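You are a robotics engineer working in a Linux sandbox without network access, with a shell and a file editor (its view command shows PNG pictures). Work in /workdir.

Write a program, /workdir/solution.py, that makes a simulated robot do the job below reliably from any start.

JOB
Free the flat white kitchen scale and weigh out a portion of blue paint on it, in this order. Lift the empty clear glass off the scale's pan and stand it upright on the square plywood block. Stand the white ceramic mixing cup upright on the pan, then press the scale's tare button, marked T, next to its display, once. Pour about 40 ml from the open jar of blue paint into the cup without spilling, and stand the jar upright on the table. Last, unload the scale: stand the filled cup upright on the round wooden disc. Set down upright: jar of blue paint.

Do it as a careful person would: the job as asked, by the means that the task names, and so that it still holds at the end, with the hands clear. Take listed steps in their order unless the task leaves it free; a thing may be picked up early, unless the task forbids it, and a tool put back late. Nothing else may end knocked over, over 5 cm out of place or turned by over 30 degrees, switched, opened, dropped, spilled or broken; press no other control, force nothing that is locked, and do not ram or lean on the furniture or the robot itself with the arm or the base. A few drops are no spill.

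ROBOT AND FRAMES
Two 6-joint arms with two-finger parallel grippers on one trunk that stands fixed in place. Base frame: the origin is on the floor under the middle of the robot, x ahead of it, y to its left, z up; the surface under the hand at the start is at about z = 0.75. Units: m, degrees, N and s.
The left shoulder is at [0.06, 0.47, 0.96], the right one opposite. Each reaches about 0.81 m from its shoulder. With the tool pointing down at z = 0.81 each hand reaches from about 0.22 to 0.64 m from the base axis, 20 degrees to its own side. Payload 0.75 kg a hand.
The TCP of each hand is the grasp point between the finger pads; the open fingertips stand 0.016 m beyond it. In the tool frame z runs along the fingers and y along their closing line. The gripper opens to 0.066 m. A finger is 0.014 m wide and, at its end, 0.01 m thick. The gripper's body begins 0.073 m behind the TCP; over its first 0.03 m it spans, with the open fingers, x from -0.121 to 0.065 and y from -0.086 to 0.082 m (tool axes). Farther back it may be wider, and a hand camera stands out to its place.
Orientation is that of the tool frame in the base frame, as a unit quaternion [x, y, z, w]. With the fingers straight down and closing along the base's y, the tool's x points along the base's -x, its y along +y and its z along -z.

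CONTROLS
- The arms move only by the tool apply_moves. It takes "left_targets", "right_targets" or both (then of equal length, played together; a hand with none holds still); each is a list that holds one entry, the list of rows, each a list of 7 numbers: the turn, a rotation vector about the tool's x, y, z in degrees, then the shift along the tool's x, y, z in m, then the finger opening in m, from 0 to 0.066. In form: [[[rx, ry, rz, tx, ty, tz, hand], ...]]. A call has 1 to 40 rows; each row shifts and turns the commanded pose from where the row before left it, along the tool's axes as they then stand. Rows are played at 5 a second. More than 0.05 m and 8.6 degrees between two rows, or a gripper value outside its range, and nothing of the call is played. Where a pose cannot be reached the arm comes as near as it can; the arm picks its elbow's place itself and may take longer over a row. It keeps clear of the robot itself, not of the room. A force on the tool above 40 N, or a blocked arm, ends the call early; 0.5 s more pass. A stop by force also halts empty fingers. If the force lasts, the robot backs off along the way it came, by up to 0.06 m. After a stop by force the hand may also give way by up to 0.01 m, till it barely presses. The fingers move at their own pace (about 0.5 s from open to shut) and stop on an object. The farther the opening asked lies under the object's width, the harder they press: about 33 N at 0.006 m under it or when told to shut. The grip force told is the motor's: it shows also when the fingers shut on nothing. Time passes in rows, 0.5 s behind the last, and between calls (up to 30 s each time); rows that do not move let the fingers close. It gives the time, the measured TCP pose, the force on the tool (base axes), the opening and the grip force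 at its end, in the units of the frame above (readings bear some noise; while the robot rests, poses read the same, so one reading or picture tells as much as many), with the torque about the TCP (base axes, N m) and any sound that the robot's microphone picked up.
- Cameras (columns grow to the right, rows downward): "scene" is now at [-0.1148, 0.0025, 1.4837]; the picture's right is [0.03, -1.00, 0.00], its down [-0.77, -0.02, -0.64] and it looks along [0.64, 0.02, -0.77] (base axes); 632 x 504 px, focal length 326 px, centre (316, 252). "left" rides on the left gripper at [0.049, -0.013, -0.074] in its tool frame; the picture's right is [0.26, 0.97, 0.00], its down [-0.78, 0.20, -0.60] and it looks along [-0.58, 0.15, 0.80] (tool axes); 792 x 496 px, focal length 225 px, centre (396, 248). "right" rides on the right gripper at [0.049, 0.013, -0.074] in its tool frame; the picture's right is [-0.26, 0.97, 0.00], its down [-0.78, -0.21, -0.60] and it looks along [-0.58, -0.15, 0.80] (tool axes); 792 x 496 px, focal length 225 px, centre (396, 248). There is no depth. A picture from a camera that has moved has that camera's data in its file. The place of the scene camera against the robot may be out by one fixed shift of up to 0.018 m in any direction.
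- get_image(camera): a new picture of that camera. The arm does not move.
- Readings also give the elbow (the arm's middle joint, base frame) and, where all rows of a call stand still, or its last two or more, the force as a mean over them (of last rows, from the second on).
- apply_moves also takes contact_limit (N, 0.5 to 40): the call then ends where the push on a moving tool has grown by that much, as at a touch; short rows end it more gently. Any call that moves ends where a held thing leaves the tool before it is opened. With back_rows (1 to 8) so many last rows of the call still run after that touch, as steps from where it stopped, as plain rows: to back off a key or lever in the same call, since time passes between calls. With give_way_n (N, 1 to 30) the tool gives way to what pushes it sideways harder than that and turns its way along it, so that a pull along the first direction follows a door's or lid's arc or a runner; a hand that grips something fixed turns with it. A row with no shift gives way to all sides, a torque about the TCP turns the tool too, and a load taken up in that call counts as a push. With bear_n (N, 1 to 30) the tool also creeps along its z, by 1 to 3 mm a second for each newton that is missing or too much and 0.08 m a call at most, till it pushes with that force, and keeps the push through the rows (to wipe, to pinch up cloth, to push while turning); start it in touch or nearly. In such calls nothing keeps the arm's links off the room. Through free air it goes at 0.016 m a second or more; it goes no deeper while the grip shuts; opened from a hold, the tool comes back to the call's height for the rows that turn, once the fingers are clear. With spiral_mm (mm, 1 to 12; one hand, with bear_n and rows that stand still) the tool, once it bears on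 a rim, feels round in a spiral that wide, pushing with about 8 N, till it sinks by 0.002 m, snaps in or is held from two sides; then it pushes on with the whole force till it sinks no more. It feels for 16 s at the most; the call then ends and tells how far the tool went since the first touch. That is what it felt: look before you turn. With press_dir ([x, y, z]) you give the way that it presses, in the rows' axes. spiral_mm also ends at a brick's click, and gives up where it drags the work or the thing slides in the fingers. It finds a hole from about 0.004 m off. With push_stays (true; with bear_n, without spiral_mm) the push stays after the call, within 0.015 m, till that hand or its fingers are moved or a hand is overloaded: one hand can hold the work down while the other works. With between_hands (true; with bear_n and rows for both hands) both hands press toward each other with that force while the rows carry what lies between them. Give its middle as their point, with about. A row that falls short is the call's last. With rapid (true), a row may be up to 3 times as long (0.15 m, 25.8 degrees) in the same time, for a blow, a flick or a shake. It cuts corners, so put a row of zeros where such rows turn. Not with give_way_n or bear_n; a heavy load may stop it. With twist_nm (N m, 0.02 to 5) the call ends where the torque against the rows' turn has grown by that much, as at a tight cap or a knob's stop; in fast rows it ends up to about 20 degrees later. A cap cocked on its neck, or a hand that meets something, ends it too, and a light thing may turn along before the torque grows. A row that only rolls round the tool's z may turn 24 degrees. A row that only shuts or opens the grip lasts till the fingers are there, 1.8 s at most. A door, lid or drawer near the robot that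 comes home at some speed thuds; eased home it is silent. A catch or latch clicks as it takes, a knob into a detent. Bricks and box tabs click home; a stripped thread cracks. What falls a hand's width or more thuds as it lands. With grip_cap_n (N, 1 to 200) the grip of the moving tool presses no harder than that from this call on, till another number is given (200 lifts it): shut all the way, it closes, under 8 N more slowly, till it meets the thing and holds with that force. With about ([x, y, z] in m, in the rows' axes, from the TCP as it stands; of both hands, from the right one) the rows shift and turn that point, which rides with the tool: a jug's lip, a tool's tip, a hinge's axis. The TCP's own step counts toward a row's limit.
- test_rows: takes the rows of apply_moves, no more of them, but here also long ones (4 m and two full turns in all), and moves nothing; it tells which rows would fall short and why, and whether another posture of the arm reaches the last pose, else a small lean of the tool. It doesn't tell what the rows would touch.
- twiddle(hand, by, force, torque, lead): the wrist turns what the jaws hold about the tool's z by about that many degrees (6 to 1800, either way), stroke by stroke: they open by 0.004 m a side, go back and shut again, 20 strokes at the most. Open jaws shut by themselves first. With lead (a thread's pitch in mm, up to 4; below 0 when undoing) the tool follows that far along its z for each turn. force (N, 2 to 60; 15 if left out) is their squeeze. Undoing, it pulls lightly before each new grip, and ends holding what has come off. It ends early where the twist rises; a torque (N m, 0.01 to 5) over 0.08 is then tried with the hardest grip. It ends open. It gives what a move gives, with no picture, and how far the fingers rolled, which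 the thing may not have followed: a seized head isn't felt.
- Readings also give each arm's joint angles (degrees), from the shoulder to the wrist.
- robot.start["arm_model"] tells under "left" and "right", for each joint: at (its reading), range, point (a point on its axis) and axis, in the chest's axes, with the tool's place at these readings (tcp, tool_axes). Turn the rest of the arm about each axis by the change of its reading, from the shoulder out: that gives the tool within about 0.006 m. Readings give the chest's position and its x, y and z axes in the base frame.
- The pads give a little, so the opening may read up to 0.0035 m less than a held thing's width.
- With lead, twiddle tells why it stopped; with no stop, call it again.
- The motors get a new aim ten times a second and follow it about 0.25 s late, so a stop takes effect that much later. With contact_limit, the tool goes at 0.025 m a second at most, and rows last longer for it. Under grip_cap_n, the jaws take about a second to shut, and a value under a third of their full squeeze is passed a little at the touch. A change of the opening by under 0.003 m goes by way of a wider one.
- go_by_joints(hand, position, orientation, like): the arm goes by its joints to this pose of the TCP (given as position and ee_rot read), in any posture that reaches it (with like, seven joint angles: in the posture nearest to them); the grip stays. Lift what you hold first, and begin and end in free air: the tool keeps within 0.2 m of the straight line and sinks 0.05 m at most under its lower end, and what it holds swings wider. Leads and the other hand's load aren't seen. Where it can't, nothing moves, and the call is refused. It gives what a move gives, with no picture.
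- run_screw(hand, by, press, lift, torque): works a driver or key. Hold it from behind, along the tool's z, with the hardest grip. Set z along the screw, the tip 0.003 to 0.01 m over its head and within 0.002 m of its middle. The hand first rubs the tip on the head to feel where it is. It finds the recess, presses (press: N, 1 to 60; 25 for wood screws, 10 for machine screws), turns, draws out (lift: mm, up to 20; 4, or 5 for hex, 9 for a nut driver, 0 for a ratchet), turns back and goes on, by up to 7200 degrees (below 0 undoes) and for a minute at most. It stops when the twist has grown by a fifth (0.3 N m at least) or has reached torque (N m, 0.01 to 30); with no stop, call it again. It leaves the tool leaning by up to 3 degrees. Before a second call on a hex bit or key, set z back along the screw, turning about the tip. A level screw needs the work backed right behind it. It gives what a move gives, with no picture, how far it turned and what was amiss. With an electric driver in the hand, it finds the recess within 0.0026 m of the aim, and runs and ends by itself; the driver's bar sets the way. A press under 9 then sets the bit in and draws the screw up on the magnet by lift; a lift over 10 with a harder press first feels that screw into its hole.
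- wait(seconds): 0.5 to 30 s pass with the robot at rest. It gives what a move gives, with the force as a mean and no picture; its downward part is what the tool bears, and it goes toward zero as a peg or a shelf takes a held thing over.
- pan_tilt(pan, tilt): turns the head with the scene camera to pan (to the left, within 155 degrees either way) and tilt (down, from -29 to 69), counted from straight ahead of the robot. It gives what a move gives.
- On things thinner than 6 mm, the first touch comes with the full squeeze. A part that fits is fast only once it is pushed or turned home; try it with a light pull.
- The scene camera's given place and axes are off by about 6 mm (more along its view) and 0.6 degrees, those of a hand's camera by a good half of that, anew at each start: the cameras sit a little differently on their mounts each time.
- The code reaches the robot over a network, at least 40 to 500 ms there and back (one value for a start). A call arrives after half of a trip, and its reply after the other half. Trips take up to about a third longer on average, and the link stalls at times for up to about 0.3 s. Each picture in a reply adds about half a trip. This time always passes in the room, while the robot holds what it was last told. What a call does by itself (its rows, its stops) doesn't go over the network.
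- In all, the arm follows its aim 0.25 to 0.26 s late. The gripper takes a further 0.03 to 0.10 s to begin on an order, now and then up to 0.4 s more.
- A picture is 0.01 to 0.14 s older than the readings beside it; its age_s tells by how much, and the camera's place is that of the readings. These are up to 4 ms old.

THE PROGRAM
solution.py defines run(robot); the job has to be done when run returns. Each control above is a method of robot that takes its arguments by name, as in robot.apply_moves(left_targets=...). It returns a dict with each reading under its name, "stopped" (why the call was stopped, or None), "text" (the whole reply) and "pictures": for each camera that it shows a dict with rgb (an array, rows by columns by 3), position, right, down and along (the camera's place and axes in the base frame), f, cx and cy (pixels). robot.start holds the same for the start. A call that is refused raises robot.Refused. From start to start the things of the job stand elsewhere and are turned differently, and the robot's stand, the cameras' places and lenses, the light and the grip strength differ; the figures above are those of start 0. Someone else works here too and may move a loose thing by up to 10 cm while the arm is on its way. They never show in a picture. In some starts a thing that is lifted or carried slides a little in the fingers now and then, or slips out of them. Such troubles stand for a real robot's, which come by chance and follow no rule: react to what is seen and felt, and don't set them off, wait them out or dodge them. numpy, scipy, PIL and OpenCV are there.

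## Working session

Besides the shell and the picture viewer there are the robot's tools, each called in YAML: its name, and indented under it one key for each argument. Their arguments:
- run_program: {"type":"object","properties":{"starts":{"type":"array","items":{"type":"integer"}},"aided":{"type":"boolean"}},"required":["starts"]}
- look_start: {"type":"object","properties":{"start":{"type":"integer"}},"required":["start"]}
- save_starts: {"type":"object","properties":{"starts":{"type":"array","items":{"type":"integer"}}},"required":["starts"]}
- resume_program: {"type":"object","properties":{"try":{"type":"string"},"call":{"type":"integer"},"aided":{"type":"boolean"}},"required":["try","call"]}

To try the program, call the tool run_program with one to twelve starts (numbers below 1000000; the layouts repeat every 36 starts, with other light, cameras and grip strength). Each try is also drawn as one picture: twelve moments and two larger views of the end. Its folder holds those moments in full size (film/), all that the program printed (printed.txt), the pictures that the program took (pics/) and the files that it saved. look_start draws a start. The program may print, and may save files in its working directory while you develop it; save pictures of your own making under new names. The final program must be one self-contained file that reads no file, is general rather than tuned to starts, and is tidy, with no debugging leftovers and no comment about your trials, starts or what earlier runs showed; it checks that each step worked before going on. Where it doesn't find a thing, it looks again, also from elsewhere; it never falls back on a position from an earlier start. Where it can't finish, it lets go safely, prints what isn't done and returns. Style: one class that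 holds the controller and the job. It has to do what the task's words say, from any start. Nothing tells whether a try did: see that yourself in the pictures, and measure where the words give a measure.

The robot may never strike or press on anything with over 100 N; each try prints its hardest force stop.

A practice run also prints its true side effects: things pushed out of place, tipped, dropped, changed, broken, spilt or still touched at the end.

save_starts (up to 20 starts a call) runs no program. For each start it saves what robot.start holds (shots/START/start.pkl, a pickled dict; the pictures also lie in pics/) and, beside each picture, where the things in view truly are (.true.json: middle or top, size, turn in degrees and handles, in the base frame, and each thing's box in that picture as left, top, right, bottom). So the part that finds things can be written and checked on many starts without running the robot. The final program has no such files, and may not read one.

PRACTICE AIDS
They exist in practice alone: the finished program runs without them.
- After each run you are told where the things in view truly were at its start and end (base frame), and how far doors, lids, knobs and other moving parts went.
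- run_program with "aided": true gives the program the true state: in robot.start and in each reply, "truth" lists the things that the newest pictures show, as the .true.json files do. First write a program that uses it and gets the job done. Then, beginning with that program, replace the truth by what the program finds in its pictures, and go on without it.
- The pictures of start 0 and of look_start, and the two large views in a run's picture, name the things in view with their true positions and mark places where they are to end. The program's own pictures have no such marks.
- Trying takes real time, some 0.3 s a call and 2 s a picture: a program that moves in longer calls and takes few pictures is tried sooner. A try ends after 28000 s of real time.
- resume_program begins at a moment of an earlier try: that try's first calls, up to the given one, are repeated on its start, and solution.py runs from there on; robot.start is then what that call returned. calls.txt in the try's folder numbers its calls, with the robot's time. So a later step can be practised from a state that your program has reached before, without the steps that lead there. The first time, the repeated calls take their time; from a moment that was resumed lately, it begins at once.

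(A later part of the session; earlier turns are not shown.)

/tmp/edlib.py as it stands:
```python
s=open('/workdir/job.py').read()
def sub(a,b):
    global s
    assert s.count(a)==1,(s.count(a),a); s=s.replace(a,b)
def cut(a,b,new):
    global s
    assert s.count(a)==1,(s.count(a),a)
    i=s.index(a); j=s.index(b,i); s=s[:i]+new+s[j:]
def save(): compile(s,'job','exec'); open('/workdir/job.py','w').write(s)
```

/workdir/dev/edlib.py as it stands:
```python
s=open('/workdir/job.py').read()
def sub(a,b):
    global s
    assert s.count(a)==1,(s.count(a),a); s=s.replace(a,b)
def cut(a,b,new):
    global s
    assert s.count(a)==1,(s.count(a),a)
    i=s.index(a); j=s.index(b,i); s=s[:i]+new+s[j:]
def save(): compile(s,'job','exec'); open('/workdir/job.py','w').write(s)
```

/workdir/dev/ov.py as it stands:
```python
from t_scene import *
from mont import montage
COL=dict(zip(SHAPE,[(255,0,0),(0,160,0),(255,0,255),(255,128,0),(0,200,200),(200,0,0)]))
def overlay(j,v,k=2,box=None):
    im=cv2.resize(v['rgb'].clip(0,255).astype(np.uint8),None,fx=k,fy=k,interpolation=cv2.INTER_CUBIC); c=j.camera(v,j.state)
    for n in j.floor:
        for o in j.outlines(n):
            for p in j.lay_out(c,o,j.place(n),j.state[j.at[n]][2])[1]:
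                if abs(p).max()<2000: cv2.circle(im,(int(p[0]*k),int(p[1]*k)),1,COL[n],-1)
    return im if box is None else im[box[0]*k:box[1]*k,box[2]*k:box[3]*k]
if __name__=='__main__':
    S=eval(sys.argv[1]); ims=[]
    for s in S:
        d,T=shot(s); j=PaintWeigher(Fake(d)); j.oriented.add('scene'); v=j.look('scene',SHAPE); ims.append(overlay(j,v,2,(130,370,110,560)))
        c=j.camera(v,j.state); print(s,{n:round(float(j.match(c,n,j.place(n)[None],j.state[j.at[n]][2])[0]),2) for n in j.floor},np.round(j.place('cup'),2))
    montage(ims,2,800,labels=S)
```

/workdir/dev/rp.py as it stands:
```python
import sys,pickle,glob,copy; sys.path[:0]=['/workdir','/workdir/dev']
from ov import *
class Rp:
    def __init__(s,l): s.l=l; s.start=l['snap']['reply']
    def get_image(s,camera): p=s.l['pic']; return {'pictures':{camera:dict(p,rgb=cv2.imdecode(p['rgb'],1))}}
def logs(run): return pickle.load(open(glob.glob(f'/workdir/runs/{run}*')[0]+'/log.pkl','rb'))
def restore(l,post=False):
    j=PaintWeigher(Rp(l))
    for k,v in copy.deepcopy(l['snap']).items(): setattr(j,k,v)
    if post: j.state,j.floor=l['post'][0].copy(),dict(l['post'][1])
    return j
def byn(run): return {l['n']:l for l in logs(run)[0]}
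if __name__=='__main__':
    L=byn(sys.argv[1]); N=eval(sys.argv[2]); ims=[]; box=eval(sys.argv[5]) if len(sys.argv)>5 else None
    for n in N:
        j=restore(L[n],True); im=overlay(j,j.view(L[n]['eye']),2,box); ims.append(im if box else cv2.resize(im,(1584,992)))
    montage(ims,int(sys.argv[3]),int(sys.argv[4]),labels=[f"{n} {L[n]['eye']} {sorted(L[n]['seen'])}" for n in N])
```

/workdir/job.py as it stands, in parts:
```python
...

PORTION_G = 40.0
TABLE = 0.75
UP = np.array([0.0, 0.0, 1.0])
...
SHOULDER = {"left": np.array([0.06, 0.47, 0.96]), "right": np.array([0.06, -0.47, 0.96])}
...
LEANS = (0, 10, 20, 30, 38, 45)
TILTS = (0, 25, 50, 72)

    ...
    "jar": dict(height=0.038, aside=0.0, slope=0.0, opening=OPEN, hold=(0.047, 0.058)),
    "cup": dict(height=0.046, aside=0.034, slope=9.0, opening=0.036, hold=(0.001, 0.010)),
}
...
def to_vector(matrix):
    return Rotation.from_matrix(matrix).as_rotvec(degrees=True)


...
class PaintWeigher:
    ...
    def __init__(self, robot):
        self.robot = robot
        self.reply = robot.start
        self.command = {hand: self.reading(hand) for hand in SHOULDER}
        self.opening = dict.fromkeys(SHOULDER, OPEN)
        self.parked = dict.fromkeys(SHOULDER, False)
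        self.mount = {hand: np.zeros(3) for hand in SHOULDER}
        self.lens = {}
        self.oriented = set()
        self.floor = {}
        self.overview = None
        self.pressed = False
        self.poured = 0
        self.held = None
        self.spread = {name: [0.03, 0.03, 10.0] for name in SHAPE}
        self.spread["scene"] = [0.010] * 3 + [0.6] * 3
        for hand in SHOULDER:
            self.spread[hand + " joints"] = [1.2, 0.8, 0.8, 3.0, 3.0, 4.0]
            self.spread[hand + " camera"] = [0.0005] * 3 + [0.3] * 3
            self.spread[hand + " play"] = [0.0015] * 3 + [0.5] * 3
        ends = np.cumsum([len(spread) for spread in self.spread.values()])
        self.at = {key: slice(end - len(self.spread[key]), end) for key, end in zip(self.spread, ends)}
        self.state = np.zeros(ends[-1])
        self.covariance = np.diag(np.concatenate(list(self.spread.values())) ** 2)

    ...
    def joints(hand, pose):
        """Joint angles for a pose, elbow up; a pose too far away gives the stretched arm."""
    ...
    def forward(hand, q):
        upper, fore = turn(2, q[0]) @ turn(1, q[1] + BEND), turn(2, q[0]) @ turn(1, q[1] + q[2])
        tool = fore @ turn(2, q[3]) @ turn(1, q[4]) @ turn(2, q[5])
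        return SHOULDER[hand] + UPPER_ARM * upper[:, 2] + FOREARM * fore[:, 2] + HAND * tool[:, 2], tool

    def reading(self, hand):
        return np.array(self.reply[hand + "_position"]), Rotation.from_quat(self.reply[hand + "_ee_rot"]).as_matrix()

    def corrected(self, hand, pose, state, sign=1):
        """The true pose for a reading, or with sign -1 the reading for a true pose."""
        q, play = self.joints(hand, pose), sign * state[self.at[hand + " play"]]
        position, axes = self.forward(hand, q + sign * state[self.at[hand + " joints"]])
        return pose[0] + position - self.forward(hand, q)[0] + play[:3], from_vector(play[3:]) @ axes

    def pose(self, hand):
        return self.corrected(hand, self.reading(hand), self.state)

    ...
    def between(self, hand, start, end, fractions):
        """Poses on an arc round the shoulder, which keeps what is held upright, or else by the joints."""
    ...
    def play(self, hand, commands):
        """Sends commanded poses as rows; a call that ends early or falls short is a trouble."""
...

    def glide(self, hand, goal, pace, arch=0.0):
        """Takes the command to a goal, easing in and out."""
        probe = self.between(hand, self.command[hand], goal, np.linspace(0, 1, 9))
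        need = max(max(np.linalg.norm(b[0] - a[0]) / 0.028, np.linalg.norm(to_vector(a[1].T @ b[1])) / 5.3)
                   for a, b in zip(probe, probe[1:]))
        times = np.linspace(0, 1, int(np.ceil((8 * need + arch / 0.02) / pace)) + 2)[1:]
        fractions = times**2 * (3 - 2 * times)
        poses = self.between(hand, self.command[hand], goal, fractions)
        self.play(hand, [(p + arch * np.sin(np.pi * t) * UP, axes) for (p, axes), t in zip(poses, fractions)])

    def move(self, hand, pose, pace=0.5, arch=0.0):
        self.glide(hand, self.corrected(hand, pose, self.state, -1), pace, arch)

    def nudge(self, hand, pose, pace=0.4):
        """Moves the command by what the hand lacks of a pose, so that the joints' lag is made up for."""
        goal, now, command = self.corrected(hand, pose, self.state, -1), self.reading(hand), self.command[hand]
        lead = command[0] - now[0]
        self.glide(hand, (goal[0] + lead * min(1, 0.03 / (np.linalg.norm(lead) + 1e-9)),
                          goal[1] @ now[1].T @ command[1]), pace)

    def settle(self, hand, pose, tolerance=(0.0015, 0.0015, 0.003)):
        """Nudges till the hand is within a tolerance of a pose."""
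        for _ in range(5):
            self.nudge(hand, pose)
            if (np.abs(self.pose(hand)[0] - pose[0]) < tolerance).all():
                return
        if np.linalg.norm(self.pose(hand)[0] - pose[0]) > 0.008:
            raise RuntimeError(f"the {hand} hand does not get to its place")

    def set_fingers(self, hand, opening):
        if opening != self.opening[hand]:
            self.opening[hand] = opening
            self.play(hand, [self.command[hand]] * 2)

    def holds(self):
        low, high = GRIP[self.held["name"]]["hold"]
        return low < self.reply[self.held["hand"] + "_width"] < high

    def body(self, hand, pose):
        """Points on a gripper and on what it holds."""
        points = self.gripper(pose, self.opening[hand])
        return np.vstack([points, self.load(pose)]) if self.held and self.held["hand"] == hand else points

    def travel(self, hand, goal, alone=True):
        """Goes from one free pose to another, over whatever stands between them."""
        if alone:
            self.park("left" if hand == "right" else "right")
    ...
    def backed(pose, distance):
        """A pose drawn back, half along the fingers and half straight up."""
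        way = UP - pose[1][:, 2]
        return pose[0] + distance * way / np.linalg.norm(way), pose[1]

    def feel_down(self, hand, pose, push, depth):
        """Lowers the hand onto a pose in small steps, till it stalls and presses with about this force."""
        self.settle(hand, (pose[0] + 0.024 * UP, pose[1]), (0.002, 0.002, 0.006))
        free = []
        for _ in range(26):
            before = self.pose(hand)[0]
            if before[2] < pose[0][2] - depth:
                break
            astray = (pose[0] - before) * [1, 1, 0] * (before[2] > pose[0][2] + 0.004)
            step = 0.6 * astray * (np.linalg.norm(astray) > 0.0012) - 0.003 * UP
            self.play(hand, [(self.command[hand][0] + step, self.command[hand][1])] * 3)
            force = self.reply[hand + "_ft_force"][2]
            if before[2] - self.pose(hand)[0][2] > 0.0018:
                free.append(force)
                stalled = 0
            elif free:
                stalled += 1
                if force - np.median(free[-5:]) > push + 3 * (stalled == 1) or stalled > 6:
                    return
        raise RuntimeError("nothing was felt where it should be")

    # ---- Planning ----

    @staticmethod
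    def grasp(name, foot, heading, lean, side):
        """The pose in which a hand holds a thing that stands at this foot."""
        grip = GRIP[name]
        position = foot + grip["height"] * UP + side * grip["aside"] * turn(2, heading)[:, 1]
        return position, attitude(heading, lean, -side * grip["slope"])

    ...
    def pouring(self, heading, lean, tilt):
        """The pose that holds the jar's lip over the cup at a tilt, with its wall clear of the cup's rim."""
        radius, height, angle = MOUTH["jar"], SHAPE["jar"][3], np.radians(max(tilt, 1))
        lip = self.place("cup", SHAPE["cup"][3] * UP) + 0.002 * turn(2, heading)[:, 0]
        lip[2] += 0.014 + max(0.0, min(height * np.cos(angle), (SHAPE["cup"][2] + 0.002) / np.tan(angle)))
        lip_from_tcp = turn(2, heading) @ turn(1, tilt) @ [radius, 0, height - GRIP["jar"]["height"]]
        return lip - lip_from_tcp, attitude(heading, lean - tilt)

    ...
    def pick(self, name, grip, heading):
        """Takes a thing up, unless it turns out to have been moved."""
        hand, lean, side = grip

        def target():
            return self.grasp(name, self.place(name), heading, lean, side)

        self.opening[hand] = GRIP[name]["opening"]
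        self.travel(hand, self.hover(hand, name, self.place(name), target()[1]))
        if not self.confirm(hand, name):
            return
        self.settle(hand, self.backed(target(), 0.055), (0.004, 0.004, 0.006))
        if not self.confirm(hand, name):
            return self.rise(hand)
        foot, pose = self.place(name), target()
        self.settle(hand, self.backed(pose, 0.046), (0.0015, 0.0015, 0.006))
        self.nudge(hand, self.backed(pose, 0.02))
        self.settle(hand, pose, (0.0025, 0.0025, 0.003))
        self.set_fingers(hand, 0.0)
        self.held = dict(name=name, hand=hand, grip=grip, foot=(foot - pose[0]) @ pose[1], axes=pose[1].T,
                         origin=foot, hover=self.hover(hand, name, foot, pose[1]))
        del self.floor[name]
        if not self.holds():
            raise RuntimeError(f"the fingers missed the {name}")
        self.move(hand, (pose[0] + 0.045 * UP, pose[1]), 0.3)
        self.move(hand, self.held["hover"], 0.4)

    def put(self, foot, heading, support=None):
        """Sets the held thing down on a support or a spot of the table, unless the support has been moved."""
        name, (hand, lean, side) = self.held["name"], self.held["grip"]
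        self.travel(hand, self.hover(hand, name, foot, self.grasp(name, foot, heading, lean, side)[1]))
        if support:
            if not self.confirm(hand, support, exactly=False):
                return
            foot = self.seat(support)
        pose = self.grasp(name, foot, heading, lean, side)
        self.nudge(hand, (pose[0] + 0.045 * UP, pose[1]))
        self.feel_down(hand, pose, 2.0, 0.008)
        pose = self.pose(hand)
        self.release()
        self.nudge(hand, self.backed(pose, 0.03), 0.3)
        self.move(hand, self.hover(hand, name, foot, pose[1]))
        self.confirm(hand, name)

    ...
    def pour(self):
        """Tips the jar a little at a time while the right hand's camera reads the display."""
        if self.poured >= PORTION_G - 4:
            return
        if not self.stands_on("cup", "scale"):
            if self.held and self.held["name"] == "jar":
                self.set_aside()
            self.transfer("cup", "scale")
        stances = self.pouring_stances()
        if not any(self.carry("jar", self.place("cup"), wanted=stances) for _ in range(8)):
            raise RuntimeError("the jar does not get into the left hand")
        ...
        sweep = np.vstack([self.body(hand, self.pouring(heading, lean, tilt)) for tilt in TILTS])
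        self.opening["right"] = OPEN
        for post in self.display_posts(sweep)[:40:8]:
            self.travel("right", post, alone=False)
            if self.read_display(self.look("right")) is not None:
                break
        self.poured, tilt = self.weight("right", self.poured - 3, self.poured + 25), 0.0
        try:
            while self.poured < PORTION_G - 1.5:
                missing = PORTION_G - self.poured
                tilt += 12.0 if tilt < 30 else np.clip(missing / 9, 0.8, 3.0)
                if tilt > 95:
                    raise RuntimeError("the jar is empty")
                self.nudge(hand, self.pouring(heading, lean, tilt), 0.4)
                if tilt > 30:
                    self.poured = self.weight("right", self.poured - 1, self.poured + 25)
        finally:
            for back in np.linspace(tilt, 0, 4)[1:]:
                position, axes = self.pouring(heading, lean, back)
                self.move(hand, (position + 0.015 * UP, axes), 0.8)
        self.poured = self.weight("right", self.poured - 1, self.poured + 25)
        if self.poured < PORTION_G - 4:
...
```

```bash
cd /workdir
cat > /tmp/e.py <<'E'
exec(open('/workdir/dev/edlib.py').read())
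sub("PORTION_G = 40.0\n","PORTION_ML, PAINT_G_PER_ML = 40.0, 1.3\nPORTION_G = PORTION_ML * PAINT_G_PER_ML\n")
sub("height=0.046, aside","height=0.049, aside")
sub("        self.opening = dict","""        self.lag = {hand: np.array([[0.15, 0.4, 0.5, 0.1, 0.0, 0.2], [-0.15, -1.6, -0.2, -0.3, -0.4, -0.2]])
                    for hand in SHOULDER}
        self.opening = dict""")
cut("    def glide(","    def set_fingers(",'''    def move(self, hand, pose, pace=0.5, arch=0.0):
        """Goes to a pose, easing in and out. Each joint's command leads by the lag last seen in that direction."""
        start, goal, lag = self.reading(hand), self.corrected(hand, pose, self.state, -1), self.lag[hand]

        def path(fractions):
            return [(position + arch * np.sin(np.pi * t) * UP, axes)
                    for (position, axes), t in zip(self.between(hand, start, goal, fractions), fractions)]

        def led(lead, way):
            return lead + 0.9 * ((way > 0.02) * np.maximum(lag[0] - lead, 0) + (way < -0.02) * np.minimum(lag[1] - lead, 0))

        probe = path(np.linspace(0, 1, 9))
        ways = np.diff([self.joints(hand, step) for step in probe], axis=0)
        lead = self.joints(hand, self.command[hand]) - self.joints(hand, start)
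        first = led(np.clip(lead, lag[1] - 0.7, lag[0] + 0.7), ways[0])
        last = led(first, ways[-1])
        need = max(max(np.linalg.norm(b[0] - a[0]) / 0.028, np.linalg.norm(to_vector(a[1].T @ b[1])) / 5.0)
                   for a, b in zip(probe, probe[1:]))
        times = np.linspace(0, 1, int(np.ceil(8 * need / pace)) + 2)[1:]
        fractions = times**2 * (3 - 2 * times)
        self.play(hand, [self.forward(hand, self.joints(hand, step) + first + t * (last - first))
                         for step, t in zip(path(fractions), fractions)])
        lead = self.joints(hand, self.command[hand]) - self.joints(hand, self.reading(hand))
        lag += 0.5 * (lead - lag) * [ways[-1] > 0.1, ways[-1] < -0.1]

    def settle(self, hand, pose, tolerance):
        """Moves till the hand is within a level and an upright tolerance of a pose."""
        for _ in range(5):
            self.move(hand, pose, 0.4)
            miss = self.pose(hand)[0] - pose[0]
            if np.hypot(*miss[:2]) < tolerance[0] and abs(miss[2]) < tolerance[1]:
                return
        if np.linalg.norm(miss) > 0.008:
            raise RuntimeError(f"the {hand} hand does not get to its place")

''')
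cut("    def feel_down(","    # ---- Planning",'''    def feel_down(self, hand, pose, push, depth):
        """Lowers the hand onto a pose in small steps, till it stalls and presses with about this force."""
        self.settle(hand, (pose[0] + 0.036 * UP, pose[1]), (0.003, 0.008))
        self.move(hand, (pose[0] + 0.019 * UP, pose[1]))
        free, stalled = [], 0
        for _ in range(20):
            before, force = self.pose(hand)[0], self.reply[hand + "_ft_force"][2]
            if not stalled:
                free.append(max(force, 3.0))
            elif force - max(free[-2:]) > push + 3 * (stalled == 1) or stalled > 7:
                return
            if before[2] < pose[0][2] - depth:
                break
            astray = (pose[0] - before) * [1, 1, 0]
            drop = 0.005 if before[2] > pose[0][2] + 0.010 else 0.003
            step = 0.5 * astray * (np.linalg.norm(astray) > 0.0015 and not stalled) - drop * UP
            self.play(hand, [(self.command[hand][0] + step, self.command[hand][1])] * 3)
            stalled = stalled + 1 if before[2] - self.pose(hand)[0][2] < 0.5 * drop else 0
        raise RuntimeError("nothing was felt where it should be")

''')
sub("self.settle(hand, self.backed(target(), 0.055), (0.004, 0.004, 0.006))","self.settle(hand, self.backed(target(), 0.055), (0.005, 0.007))")
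sub("""        self.settle(hand, self.backed(pose, 0.046), (0.0015, 0.0015, 0.006))
        self.nudge(hand, self.backed(pose, 0.02))
        self.settle(hand, pose, (0.0025, 0.0025, 0.003))
""","""        self.settle(hand, self.backed(pose, 0.044), (0.002, 0.006))
        self.move(hand, self.backed(pose, 0.02))
        self.settle(hand, pose, (0.003, 0.003))
""")
sub("        self.nudge(hand, (pose[0] + 0.045 * UP, pose[1]))\n","")
sub("self.nudge(hand, self.backed(pose, 0.03), 0.3)","self.move(hand, self.backed(pose, 0.045), 0.3)")
sub("(0.004, 0.004, 0.006))","(0.005, 0.007))")
sub("self.nudge(hand, self.pouring(heading, lean, tilt), 0.4)","self.move(hand, self.pouring(heading, lean, tilt), 0.6)")
sub("while self.poured < PORTION_G - 1.5:","while self.poured < PORTION_G - 3.5:")
sub("tilt += 12.0 if tilt < 30 else np.clip(missing / 9, 0.8, 3.0)","tilt += 20.0 if tilt < 30 else np.clip(missing / 8, 0.8, 3.0)")
s=s.replace("PORTION_G - 4","PORTION_G - 5")
sub("TILTS = (0, 25, 50, 72)","TILTS = (0, 25, 50, 75)")
save()
E
python3 /tmp/e.py
```

```text
(no output)
```

run_program:
  starts: [0,4,10]
  aided: true

```text
start 0: the program ran to its end; ended at 341 s after 181 calls; force stops 0; side effects: none; picture: runs/012_start0/film.png
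truly, at the start (base frame, m): spare rinse glass middle [0.45, 0.118, 0.797], turned -90.0 degrees; plywood block middle [0.265, -0.182, 0.759], turned 139.0 degrees; mixing cup middle [0.434, 0.35, 0.776], turned 161.0 degrees; kitchen scale pan top [0.45, 0.118, 0.768], turned 0.0 degrees; kitchen scale tare button middle [0.505, 0.014, 0.769], slid to -0.0 (shut 0.0, open 0.002); jar of blue paint middle [0.471, -0.114, 0.781], turned 171.0 degrees; white table top [0.669, -0.462, 0.75], turned -90.0 degrees; wooden disc middle [0.627, 0.179, 0.754], turned 122.0 degrees; kitchen scale middle [0.45, 0.1, 0.759], turned 0.0 degrees; black turntable middle [0.736, -0.182, 0.813], turned to -0.0 degrees (shut 0.0, open 360.0)
truly, at the end (base frame, m): spare rinse glass middle [0.269, -0.182, 0.797], turned -48.0 degrees; plywood block middle [0.266, -0.18, 0.759], turned 139.0 degrees; mixing cup middle [0.633, 0.171, 0.785], turned 147.0 degrees; kitchen scale pan top [0.45, 0.118, 0.768], turned 0.0 degrees; kitchen scale tare button middle [0.505, 0.014, 0.769], slid to -0.0 (shut 0.0, open 0.002); jar of blue paint middle [0.475, -0.118, 0.781], turned 172.0 degrees; white table top [0.669, -0.462, 0.75], turned -90.0 degrees; wooden disc middle [0.631, 0.177, 0.754], turned 122.0 degrees
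truly, parts that move: kitchen scale tare button slides from 0 (shut) to 2 (open) mm: -0 at the start, -0 to 2 on the way, -0 at the end; black turntable turns from 0 (shut) to 360 (open) degrees: -0 at the start, -0 to -0 on the way, -0 at the end
Done, with 55 g of paint in the cup.
sim 341s real 718s calls 181 pics 47

start 4: the program ran to its end; ended at 392 s after 194 calls; force stops 0; side effects: none; picture: runs/012_start4/film.png
truly, at the start (base frame, m): spare rinse glass middle [0.4, 0.218, 0.797], turned -90.0 degrees; plywood block middle [0.281, -0.226, 0.759], turned 66.0 degrees; mixing cup middle [0.361, 0.444, 0.776], turned 21.0 degrees; kitchen scale pan top [0.4, 0.218, 0.768], turned 0.0 degrees; kitchen scale tare button middle [0.455, 0.114, 0.769], slid to -0.0 (shut 0.0, open 0.002); jar of blue paint middle [0.431, -0.088, 0.781], turned 110.0 degrees; white table top [0.619, -0.362, 0.75], turned -90.0 degrees; wooden disc middle [0.575, 0.459, 0.754], turned 26.0 degrees; kitchen scale middle [0.4, 0.2, 0.759], turned 0.0 degrees
truly, at the end (base frame, m): spare rinse glass middle [0.284, -0.227, 0.797], turned -159.0 degrees; plywood block middle [0.281, -0.226, 0.759], turned 66.0 degrees; mixing cup middle [0.575, 0.461, 0.785], turned 27.0 degrees; kitchen scale pan top [0.4, 0.218, 0.768], turned 0.0 degrees; jar of blue paint middle [0.429, -0.087, 0.781], turned 110.0 degrees; white table top [0.619, -0.362, 0.75], turned -90.0 degrees; wooden disc middle [0.576, 0.459, 0.754], turned 26.0 degrees; kitchen scale middle [0.4, 0.2, 0.759], turned 0.0 degrees
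truly, parts that move: kitchen scale tare button slides from 0 (shut) to 2 (open) mm: -0 at the start, -0 to 2 on the way, -0 at the end; black turntable turns from 0 (shut) to 360 (open) degrees: -0 at the start, -0 to -0 on the way, -0 at the end
Done, with 54 g of paint in the cup.
sim 392s real 779s calls 194 pics 44

start 10: the program ran to its end; ended at 166 s after 77 calls; force stops 0; side effects: none; picture: runs/012_start10/film.png
truly, at the start (base frame, m): spare rinse glass middle [0.4, 0.168, 0.797], turned -90.0 degrees; plywood block middle [0.426, -0.194, 0.759], turned 132.0 degrees; mixing cup middle [0.228, 0.341, 0.776], turned 166.0 degrees; kitchen scale pan top [0.4, 0.168, 0.768], turned 0.0 degrees; kitchen scale tare button middle [0.455, 0.064, 0.769], slid to -0.0 (shut 0.0, open 0.002); jar of blue paint middle [0.323, -0.041, 0.781], turned 44.0 degrees; white table top [0.619, -0.412, 0.75], turned -90.0 degrees; wooden disc middle [0.556, 0.439, 0.754], turned -121.0 degrees; kitchen scale middle [0.4, 0.15, 0.759], turned 0.0 degrees
truly, at the end (base frame, m): spare rinse glass middle [0.216, -0.153, 0.779], turned -142.0 degrees; plywood block middle [0.426, -0.194, 0.759], turned 132.0 degrees; mixing cup middle [0.228, 0.341, 0.776], turned 166.0 degrees; kitchen scale pan top [0.4, 0.168, 0.768], turned 0.0 degrees; jar of blue paint middle [0.323, -0.041, 0.781], turned 44.0 degrees; white table top [0.619, -0.412, 0.75], turned -90.0 degrees; wooden disc middle [0.556, 0.439, 0.754], turned -121.0 degrees; rinse glass middle [0.635, -0.324, 0.779], turned -105.0 degrees
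truly, parts that move: kitchen scale tare button slides from 0 (shut) to 2 (open) mm: -0 at the start, -0 to -0 on the way, -0 at the end; black turntable turns from 0 (shut) to 360 (open) degrees: -0 at the start, -0 to -0 on the way, -0 at the end
Trouble (stand the glass on the block): the right hand was stopped (out of reach)
Trouble (stand the glass on the block): the right hand was stopped (out of reach)
Trouble (stand the glass on the block): the right hand was stopped (out of reach)
Trouble (stand the glass on the block): the right hand was stopped (out of reach)
Not done: stand the glass on the block; stand the cup on the pan; tare the scale; pour the paint; stand the jar on the table; stand the cup on the disc; check the result
sim 166s real 249s calls 77 pics 20
```

```bash
cd /workdir; cat > dev/lg.sh <<'E'
#!/bin/bash
# lg.sh RUN from to : compact log
awk -v a=$2 -v b=$3 '$1>=a && $1<=b' /workdir/runs/$1*/mylog.txt | grep -v " park " | sed 's/  */ /g; s/\[ /[/g' | cut -c1-${4:-150}
E
chmod +x dev/lg.sh; dev/lg.sh 012_start10 10 48; for s in 0 4; do echo == $s; grep -E "TRUE|RAISE|pick|put|DISPLAY" runs/012_start$s/mylog.txt | sed 's/  */ /g; s/\[ /[/g' | cut -c1-70 | awk '/DISPLAY/{printf "%s ", $4; next}{print}'; done
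```

```text
 10 39 mv l 22 [432.9 143.8 971. ] lag [1. 1.7 0.2] F [-16.4 15.4 -6.3] w 66.1 
 11 39 look left scale[6.4 -4.6]e[4.4 2.4] block[5.3 -4.5]e[2.1 -2.5] disc[4.4 -7.7]e[11.8 9.4] jar[4.5 -4. ]e[1.1 0.9] glass[5.6 -5.4]e[4.2 3.8] q [1
 11 39 pick glass ('left', 20, 1) -40.9036727055829
 12 43 mv l 7 [399.7 170.7 924.3] lag [0.6 1.2 -10.7] F [11.9 -11.1 0.4] w 66.1 
 13 43 look left scale[-0.7 -0.9]e[3.7 1.5] disc[-2. -2.1]e[9.8 7.3] jar[0.4 -0.6]e[1.5 0.4] glass[-0.8 -1.5]e[3.4 2.4] q [1.2 -0.7 0.2 -2.5 -0. -0.5]
 14 45 mv l 8 [393.6 171.2 857. ] lag [1.9 -0.6 5.3] F [3. -1. 7.8] w 66.1 
 15 45 look left scale[-0.2 0. ]e[3.4 1.5] glass[0.3 -0.8]e[3.6 1.6] q [1.1 -0.5 -0. -2.5 0.2 -0.6]
 16 48 mv l 3 [394.1 169. 845.5] lag [1.5 -2.9 5.8] F [1.5 -4. 6.5] w 66.1 
 17 48 mv l 2 [394.8 172.3 843.8] lag [1.3 -2.3 4.7] F [2.9 -1.7 5.9] w 66.1 
 18 50 mv l 3 [396.9 169.8 821.3] lag [-1.4 1.5 2.4] F [-7.7 6.3 4.6] w 66.1 
 19 51 mv l 3 [398.9 166.3 801.3] lag [-1.8 2. 2.4] F [-9.1 9.1 5.1] w 66.1 
 20 53 mv l 2 [399.6 164.9 801.4] lag [-1.1 0.6 2.5] F [-6.2 4. 4.3] w 48.0 
 21 55 mv l 7 [399.1 168.3 841.9] lag [-3.9 4. -15.3] F [-0.1 0. -10.1] w 48.0 glass off [-3.3 -1.7 0.3] tilt 1 
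 22 57 mv l 9 [398.8 168.7 928.9] lag [-2.4 2. -16. ] F [-0.8 0.9 -9.8] w 48.0 glass off [-2.5 -1.2 0. ] tilt 0 
 22 57 put [270. -120. 750.] -94.40771810894847
 23 63 mv l 23 [266.8 -118.7 902.1] lag [3.2 2.2 -4.3] F [-11.3 29. -3.8] w 48.0 glass off [-5.2 -0.6 -0.3] tilt 1 
 23 63 feel_down left 2.0 0.008
 24 66 mv l 9 [266. -121.3 813.1] lag [4.4 1. 0.2] F [2.9 -2. 4. ] w 48.0 glass off [-5.6 -1.3 -0.4] tilt 0 
 25 67 mv l 3 [262.6 -120. 796.7] lag [2.7 1.1 0.5] F [-0.2 2.8 3.7] w 48.0 glass off [-5.3 -0.4 -0. ] tilt 0 
 26 68 mv l 3 [262.4 -119.3 789. ] lag [1.7 2. -2.2] F [-5.9 16. 3.6] w 48.0 glass off [-5.2 -1.1 -0.3] tilt 1 
 27 69 mv l 3 [262.4 -119.1 785.9] lag [0.8 2.7 -2.3] F [-4.7 8.8 4.4] w 48.0 glass off [-5.2 -1.3 -0.2] tilt 1 
 28 70 mv l 3 [262.6 -119.6 781.1] lag [0.1 2.8 -4.1] F [-8.2 21.1 2.7] w 48.0 glass off [-5.4 -0.7 -0.4] tilt 1 
 29 72 mv l 3 [263.4 -120.7 780.3] lag [0.2 2. -1.9] F [-9.5 23.4 3.9] w 48.0 glass off [-5.2 -0.6 -0.7] tilt 1 
 30 73 mv l 3 [263.9 -121.5 780.3] lag [0.7 1.2 1.1] F [-3.6 8.3 5.2] w 48.0 glass off [-5.8 -0.8 -0.7] tilt 0 
 31 74 mv l 3 [264.5 -122.6 780.1] lag [1.3 0.1 3.9] F [-3.9 9.8 7.1] w 48.0 glass off [-5.5 -0.7 -0.5] tilt 0 
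 31 74 release
 32 75 mv l 2 [264.7 -122.8 778.4] lag [1.5 -0.1 2.2] F [0.6 -3.7 4.7] w 65.8 
 33 77 mv l 7 [264.8 -112. 812.6] lag [-1.5 3.4 -25.3] F [8.4 -23.4 -6.3] w 65.8 
 34 79 mv l 8 [267.7 -116.5 907.3] lag [-0.2 2.7 -28.7] F [-1. 2. -8.6] w 65.8 
 35 79 look left block[1.7 -1.3]e[4.2 -4.7] glass[-2.4 -2.3]e[3. -1.6] q [1. -0.3 -0.1 -2.5 -0. -0.7]
 35 79 pick glass ('right', 0, 1) -1.0507010113141888
 36 88 mv l 37 [298.5 553.1 1024.1] lag [3.9 0.9 -3.8] F [12.1 2.5 3.5] w 65.8 
 37 93 mv r 20 [309.5 -118.7 905.3] lag [-0.7 -2.7 4. ] F [-7.5 -12.9 -0.3] w 65.7 
 38 93 look right block[0. 0.4]e[4.2 -4.2] jar[0.4 0.3]e[3.2 -0.8] glass[-1.4 -0.1]e[1.6 -1.7] q [-2.2 -1. 0.2 4.6 1.4 1.9]
 39 95 TRUE glass moved [-49. -30. 0.] tilt 0
 39 95 mv r 9 [269. -115.3 838.3] lag [4.2 3.3 8.8] F [2.6 2. 6.2] w 65.7 
 40 95 look right scale[0.6 0.5]e[5. 0.6] block[1.2 1. ]e[5.4 -3.2] glass[-48.5 -28.9]e[2.2 -0.6] q [-2.1 -1. 0.3 4.6 1.2 1.9]
 41 102 mv r 7 [269.3 -116.1 912.7] lag [-0. -3. -12.9] F [1.6 -0.9 -8.9] w 65.7 
 41 102 pick glass ('right', 0, 1) 27.44357238794447
 42 105 mv r 7 [257.4 -126.5 906.3] lag [1.3 0.4 -6.6] F [8.5 15.2 -1.4] w 65.7 
 43 105 look right scale[-0.1 -0.2]e[5. 0.4] block[-0.7 -0.3]e[4.8 -3.5] jar[-0.7 0.5]e[3.1 0. ] glass[-0.6 -0.4]e[1.5 -1. ] q [-2.1 -1.1 0.5 4.5 1.1 
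 44 108 mv r 9 [218.2 -146.5 837.8] lag [3.3 3.9 7.5] F [1.5 2.6 6.8] w 65.7 
 45 108 look right scale[-0.3 -0.2]e[4.7 0.2] block[-0.9 -0.1]e[3.9 -3.6] jar[-0.3 0.2]e[2.8 0.2] glass[-0.6 0.3]e[1. -0.7] q [-2. -1.1 0.6 4.6 1.1 2.
 46 109 mv r 3 [218. -146.3 826.1] lag [3.1 4.2 7.1] F [1.1 2.7 5.8] w 65.7 
 47 110 mv r 3 [217.6 -146. 819.7] lag [3.6 5.2 24.6] F [1.1 1.9 7.4] w 65.7 
 47 110 RAISE the right hand was stopped (out of reach)
 47 110 recover
 48 112 mv r 8 [220. -149.1 909.7] lag [-2.6 -4.7 -17.2] F [0.5 0.7 -10.5] w 65.7 
 48 112 find scale block disc jar cup glass
== 0
 11 42 pick glass ('right', 38, 1) 56.326403797086705
 22 70 put [265.8 -192.5 768. ] 101.43963984444527 block
 38 96 pick cup ('left', 0, 1) -18.985062587850354
 42 107 pick cup ('left', 0, 1) -17.568548358579513
 45 112 pick cup ('left', 0, 1) -17.535211686548873
 53 124 TRUE cup moved [2. 1. 1.] tilt 1
 55 128 put [450.4 116.6 768. ] -30.15558587979006 scale
 66 147 TRUE cup moved [0. 1. -1.] tilt 0
 81 168 TRUE button 0.0005
 82 169 TRUE button 0.0007
 83 170 TRUE button 0.0018
 84 171 TRUE button 0.002
0  87 175 pick jar ('left', 45, 1) -54.89887392886899
0 0 0 0 0 0 2 8 14 22 29 37 44 48 51 55 138 258 put [472.4 -117. 750. ] -54.905498995996915
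157 296 pick cup ('left', 20, -1) -42.07364728593714
165 311 TRUE cup moved [7. -4. 1.] tilt 3
167 315 put [632.6 181. 759. ] -38.777668477218114 disc
174 327 TRUE disc moved [2. -1. 0.] tilt 0
175 328 TRUE disc moved [2. -1. 0.] tilt 0
176 331 TRUE cup moved [1. -4. -2.] tilt 0
== 4
 11 43 pick glass ('left', 10, 1) -36.27964276846256
 21 63 put [310. -40. 750.] -87.8860873697093
 34 89 pick glass ('right', 0, 1) 59.48254052613894
 46 120 put [280.5 -230.7 768. ] 47.33880392790525 block
 61 145 pick cup ('left', 0, 1) -4.692417921793711
 70 162 TRUE cup moved [0. -2. 1.] tilt 2
 72 166 put [403.2 220.1 768. ] -36.05330564507658 scale
 84 187 TRUE cup moved [1. 1. -1.] tilt 0
 99 210 TRUE button 0.0007
100 212 TRUE button 0.002
101 213 TRUE button 0.002
102 214 TRUE button 0.002
0 105 218 pick jar ('left', 45, 1) -32.33733982463007
0 0 0 0 0 0 4 10 18 25 33 40 45 49 54 152 307 put [433.9 -91.1 750. ] -32.32170903666873
167 341 pick cup ('left', 0, 1) -35.34482962574257
177 361 put [580.9 465. 759. ] -0.5466964616803007 disc
189 382 TRUE cup moved [0. 1. -1.] tilt 0
```

```bash
cd /workdir; ls; ls dev; wc -l job.py
```

```text
__pycache__
dev
job.py
pics
runs
shots
solution.py
start0
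tab.py
__pycache__
aid.py
base.py
edlib.py
fit0.py
fric.py
glyph.py
kin.py
level.py
lg.sh
mont.py
ov.py
pm.py
rect.py
rp.py
t_col.py
t_plan.py
t_scene.py
wrap.py
1046 job.py
```

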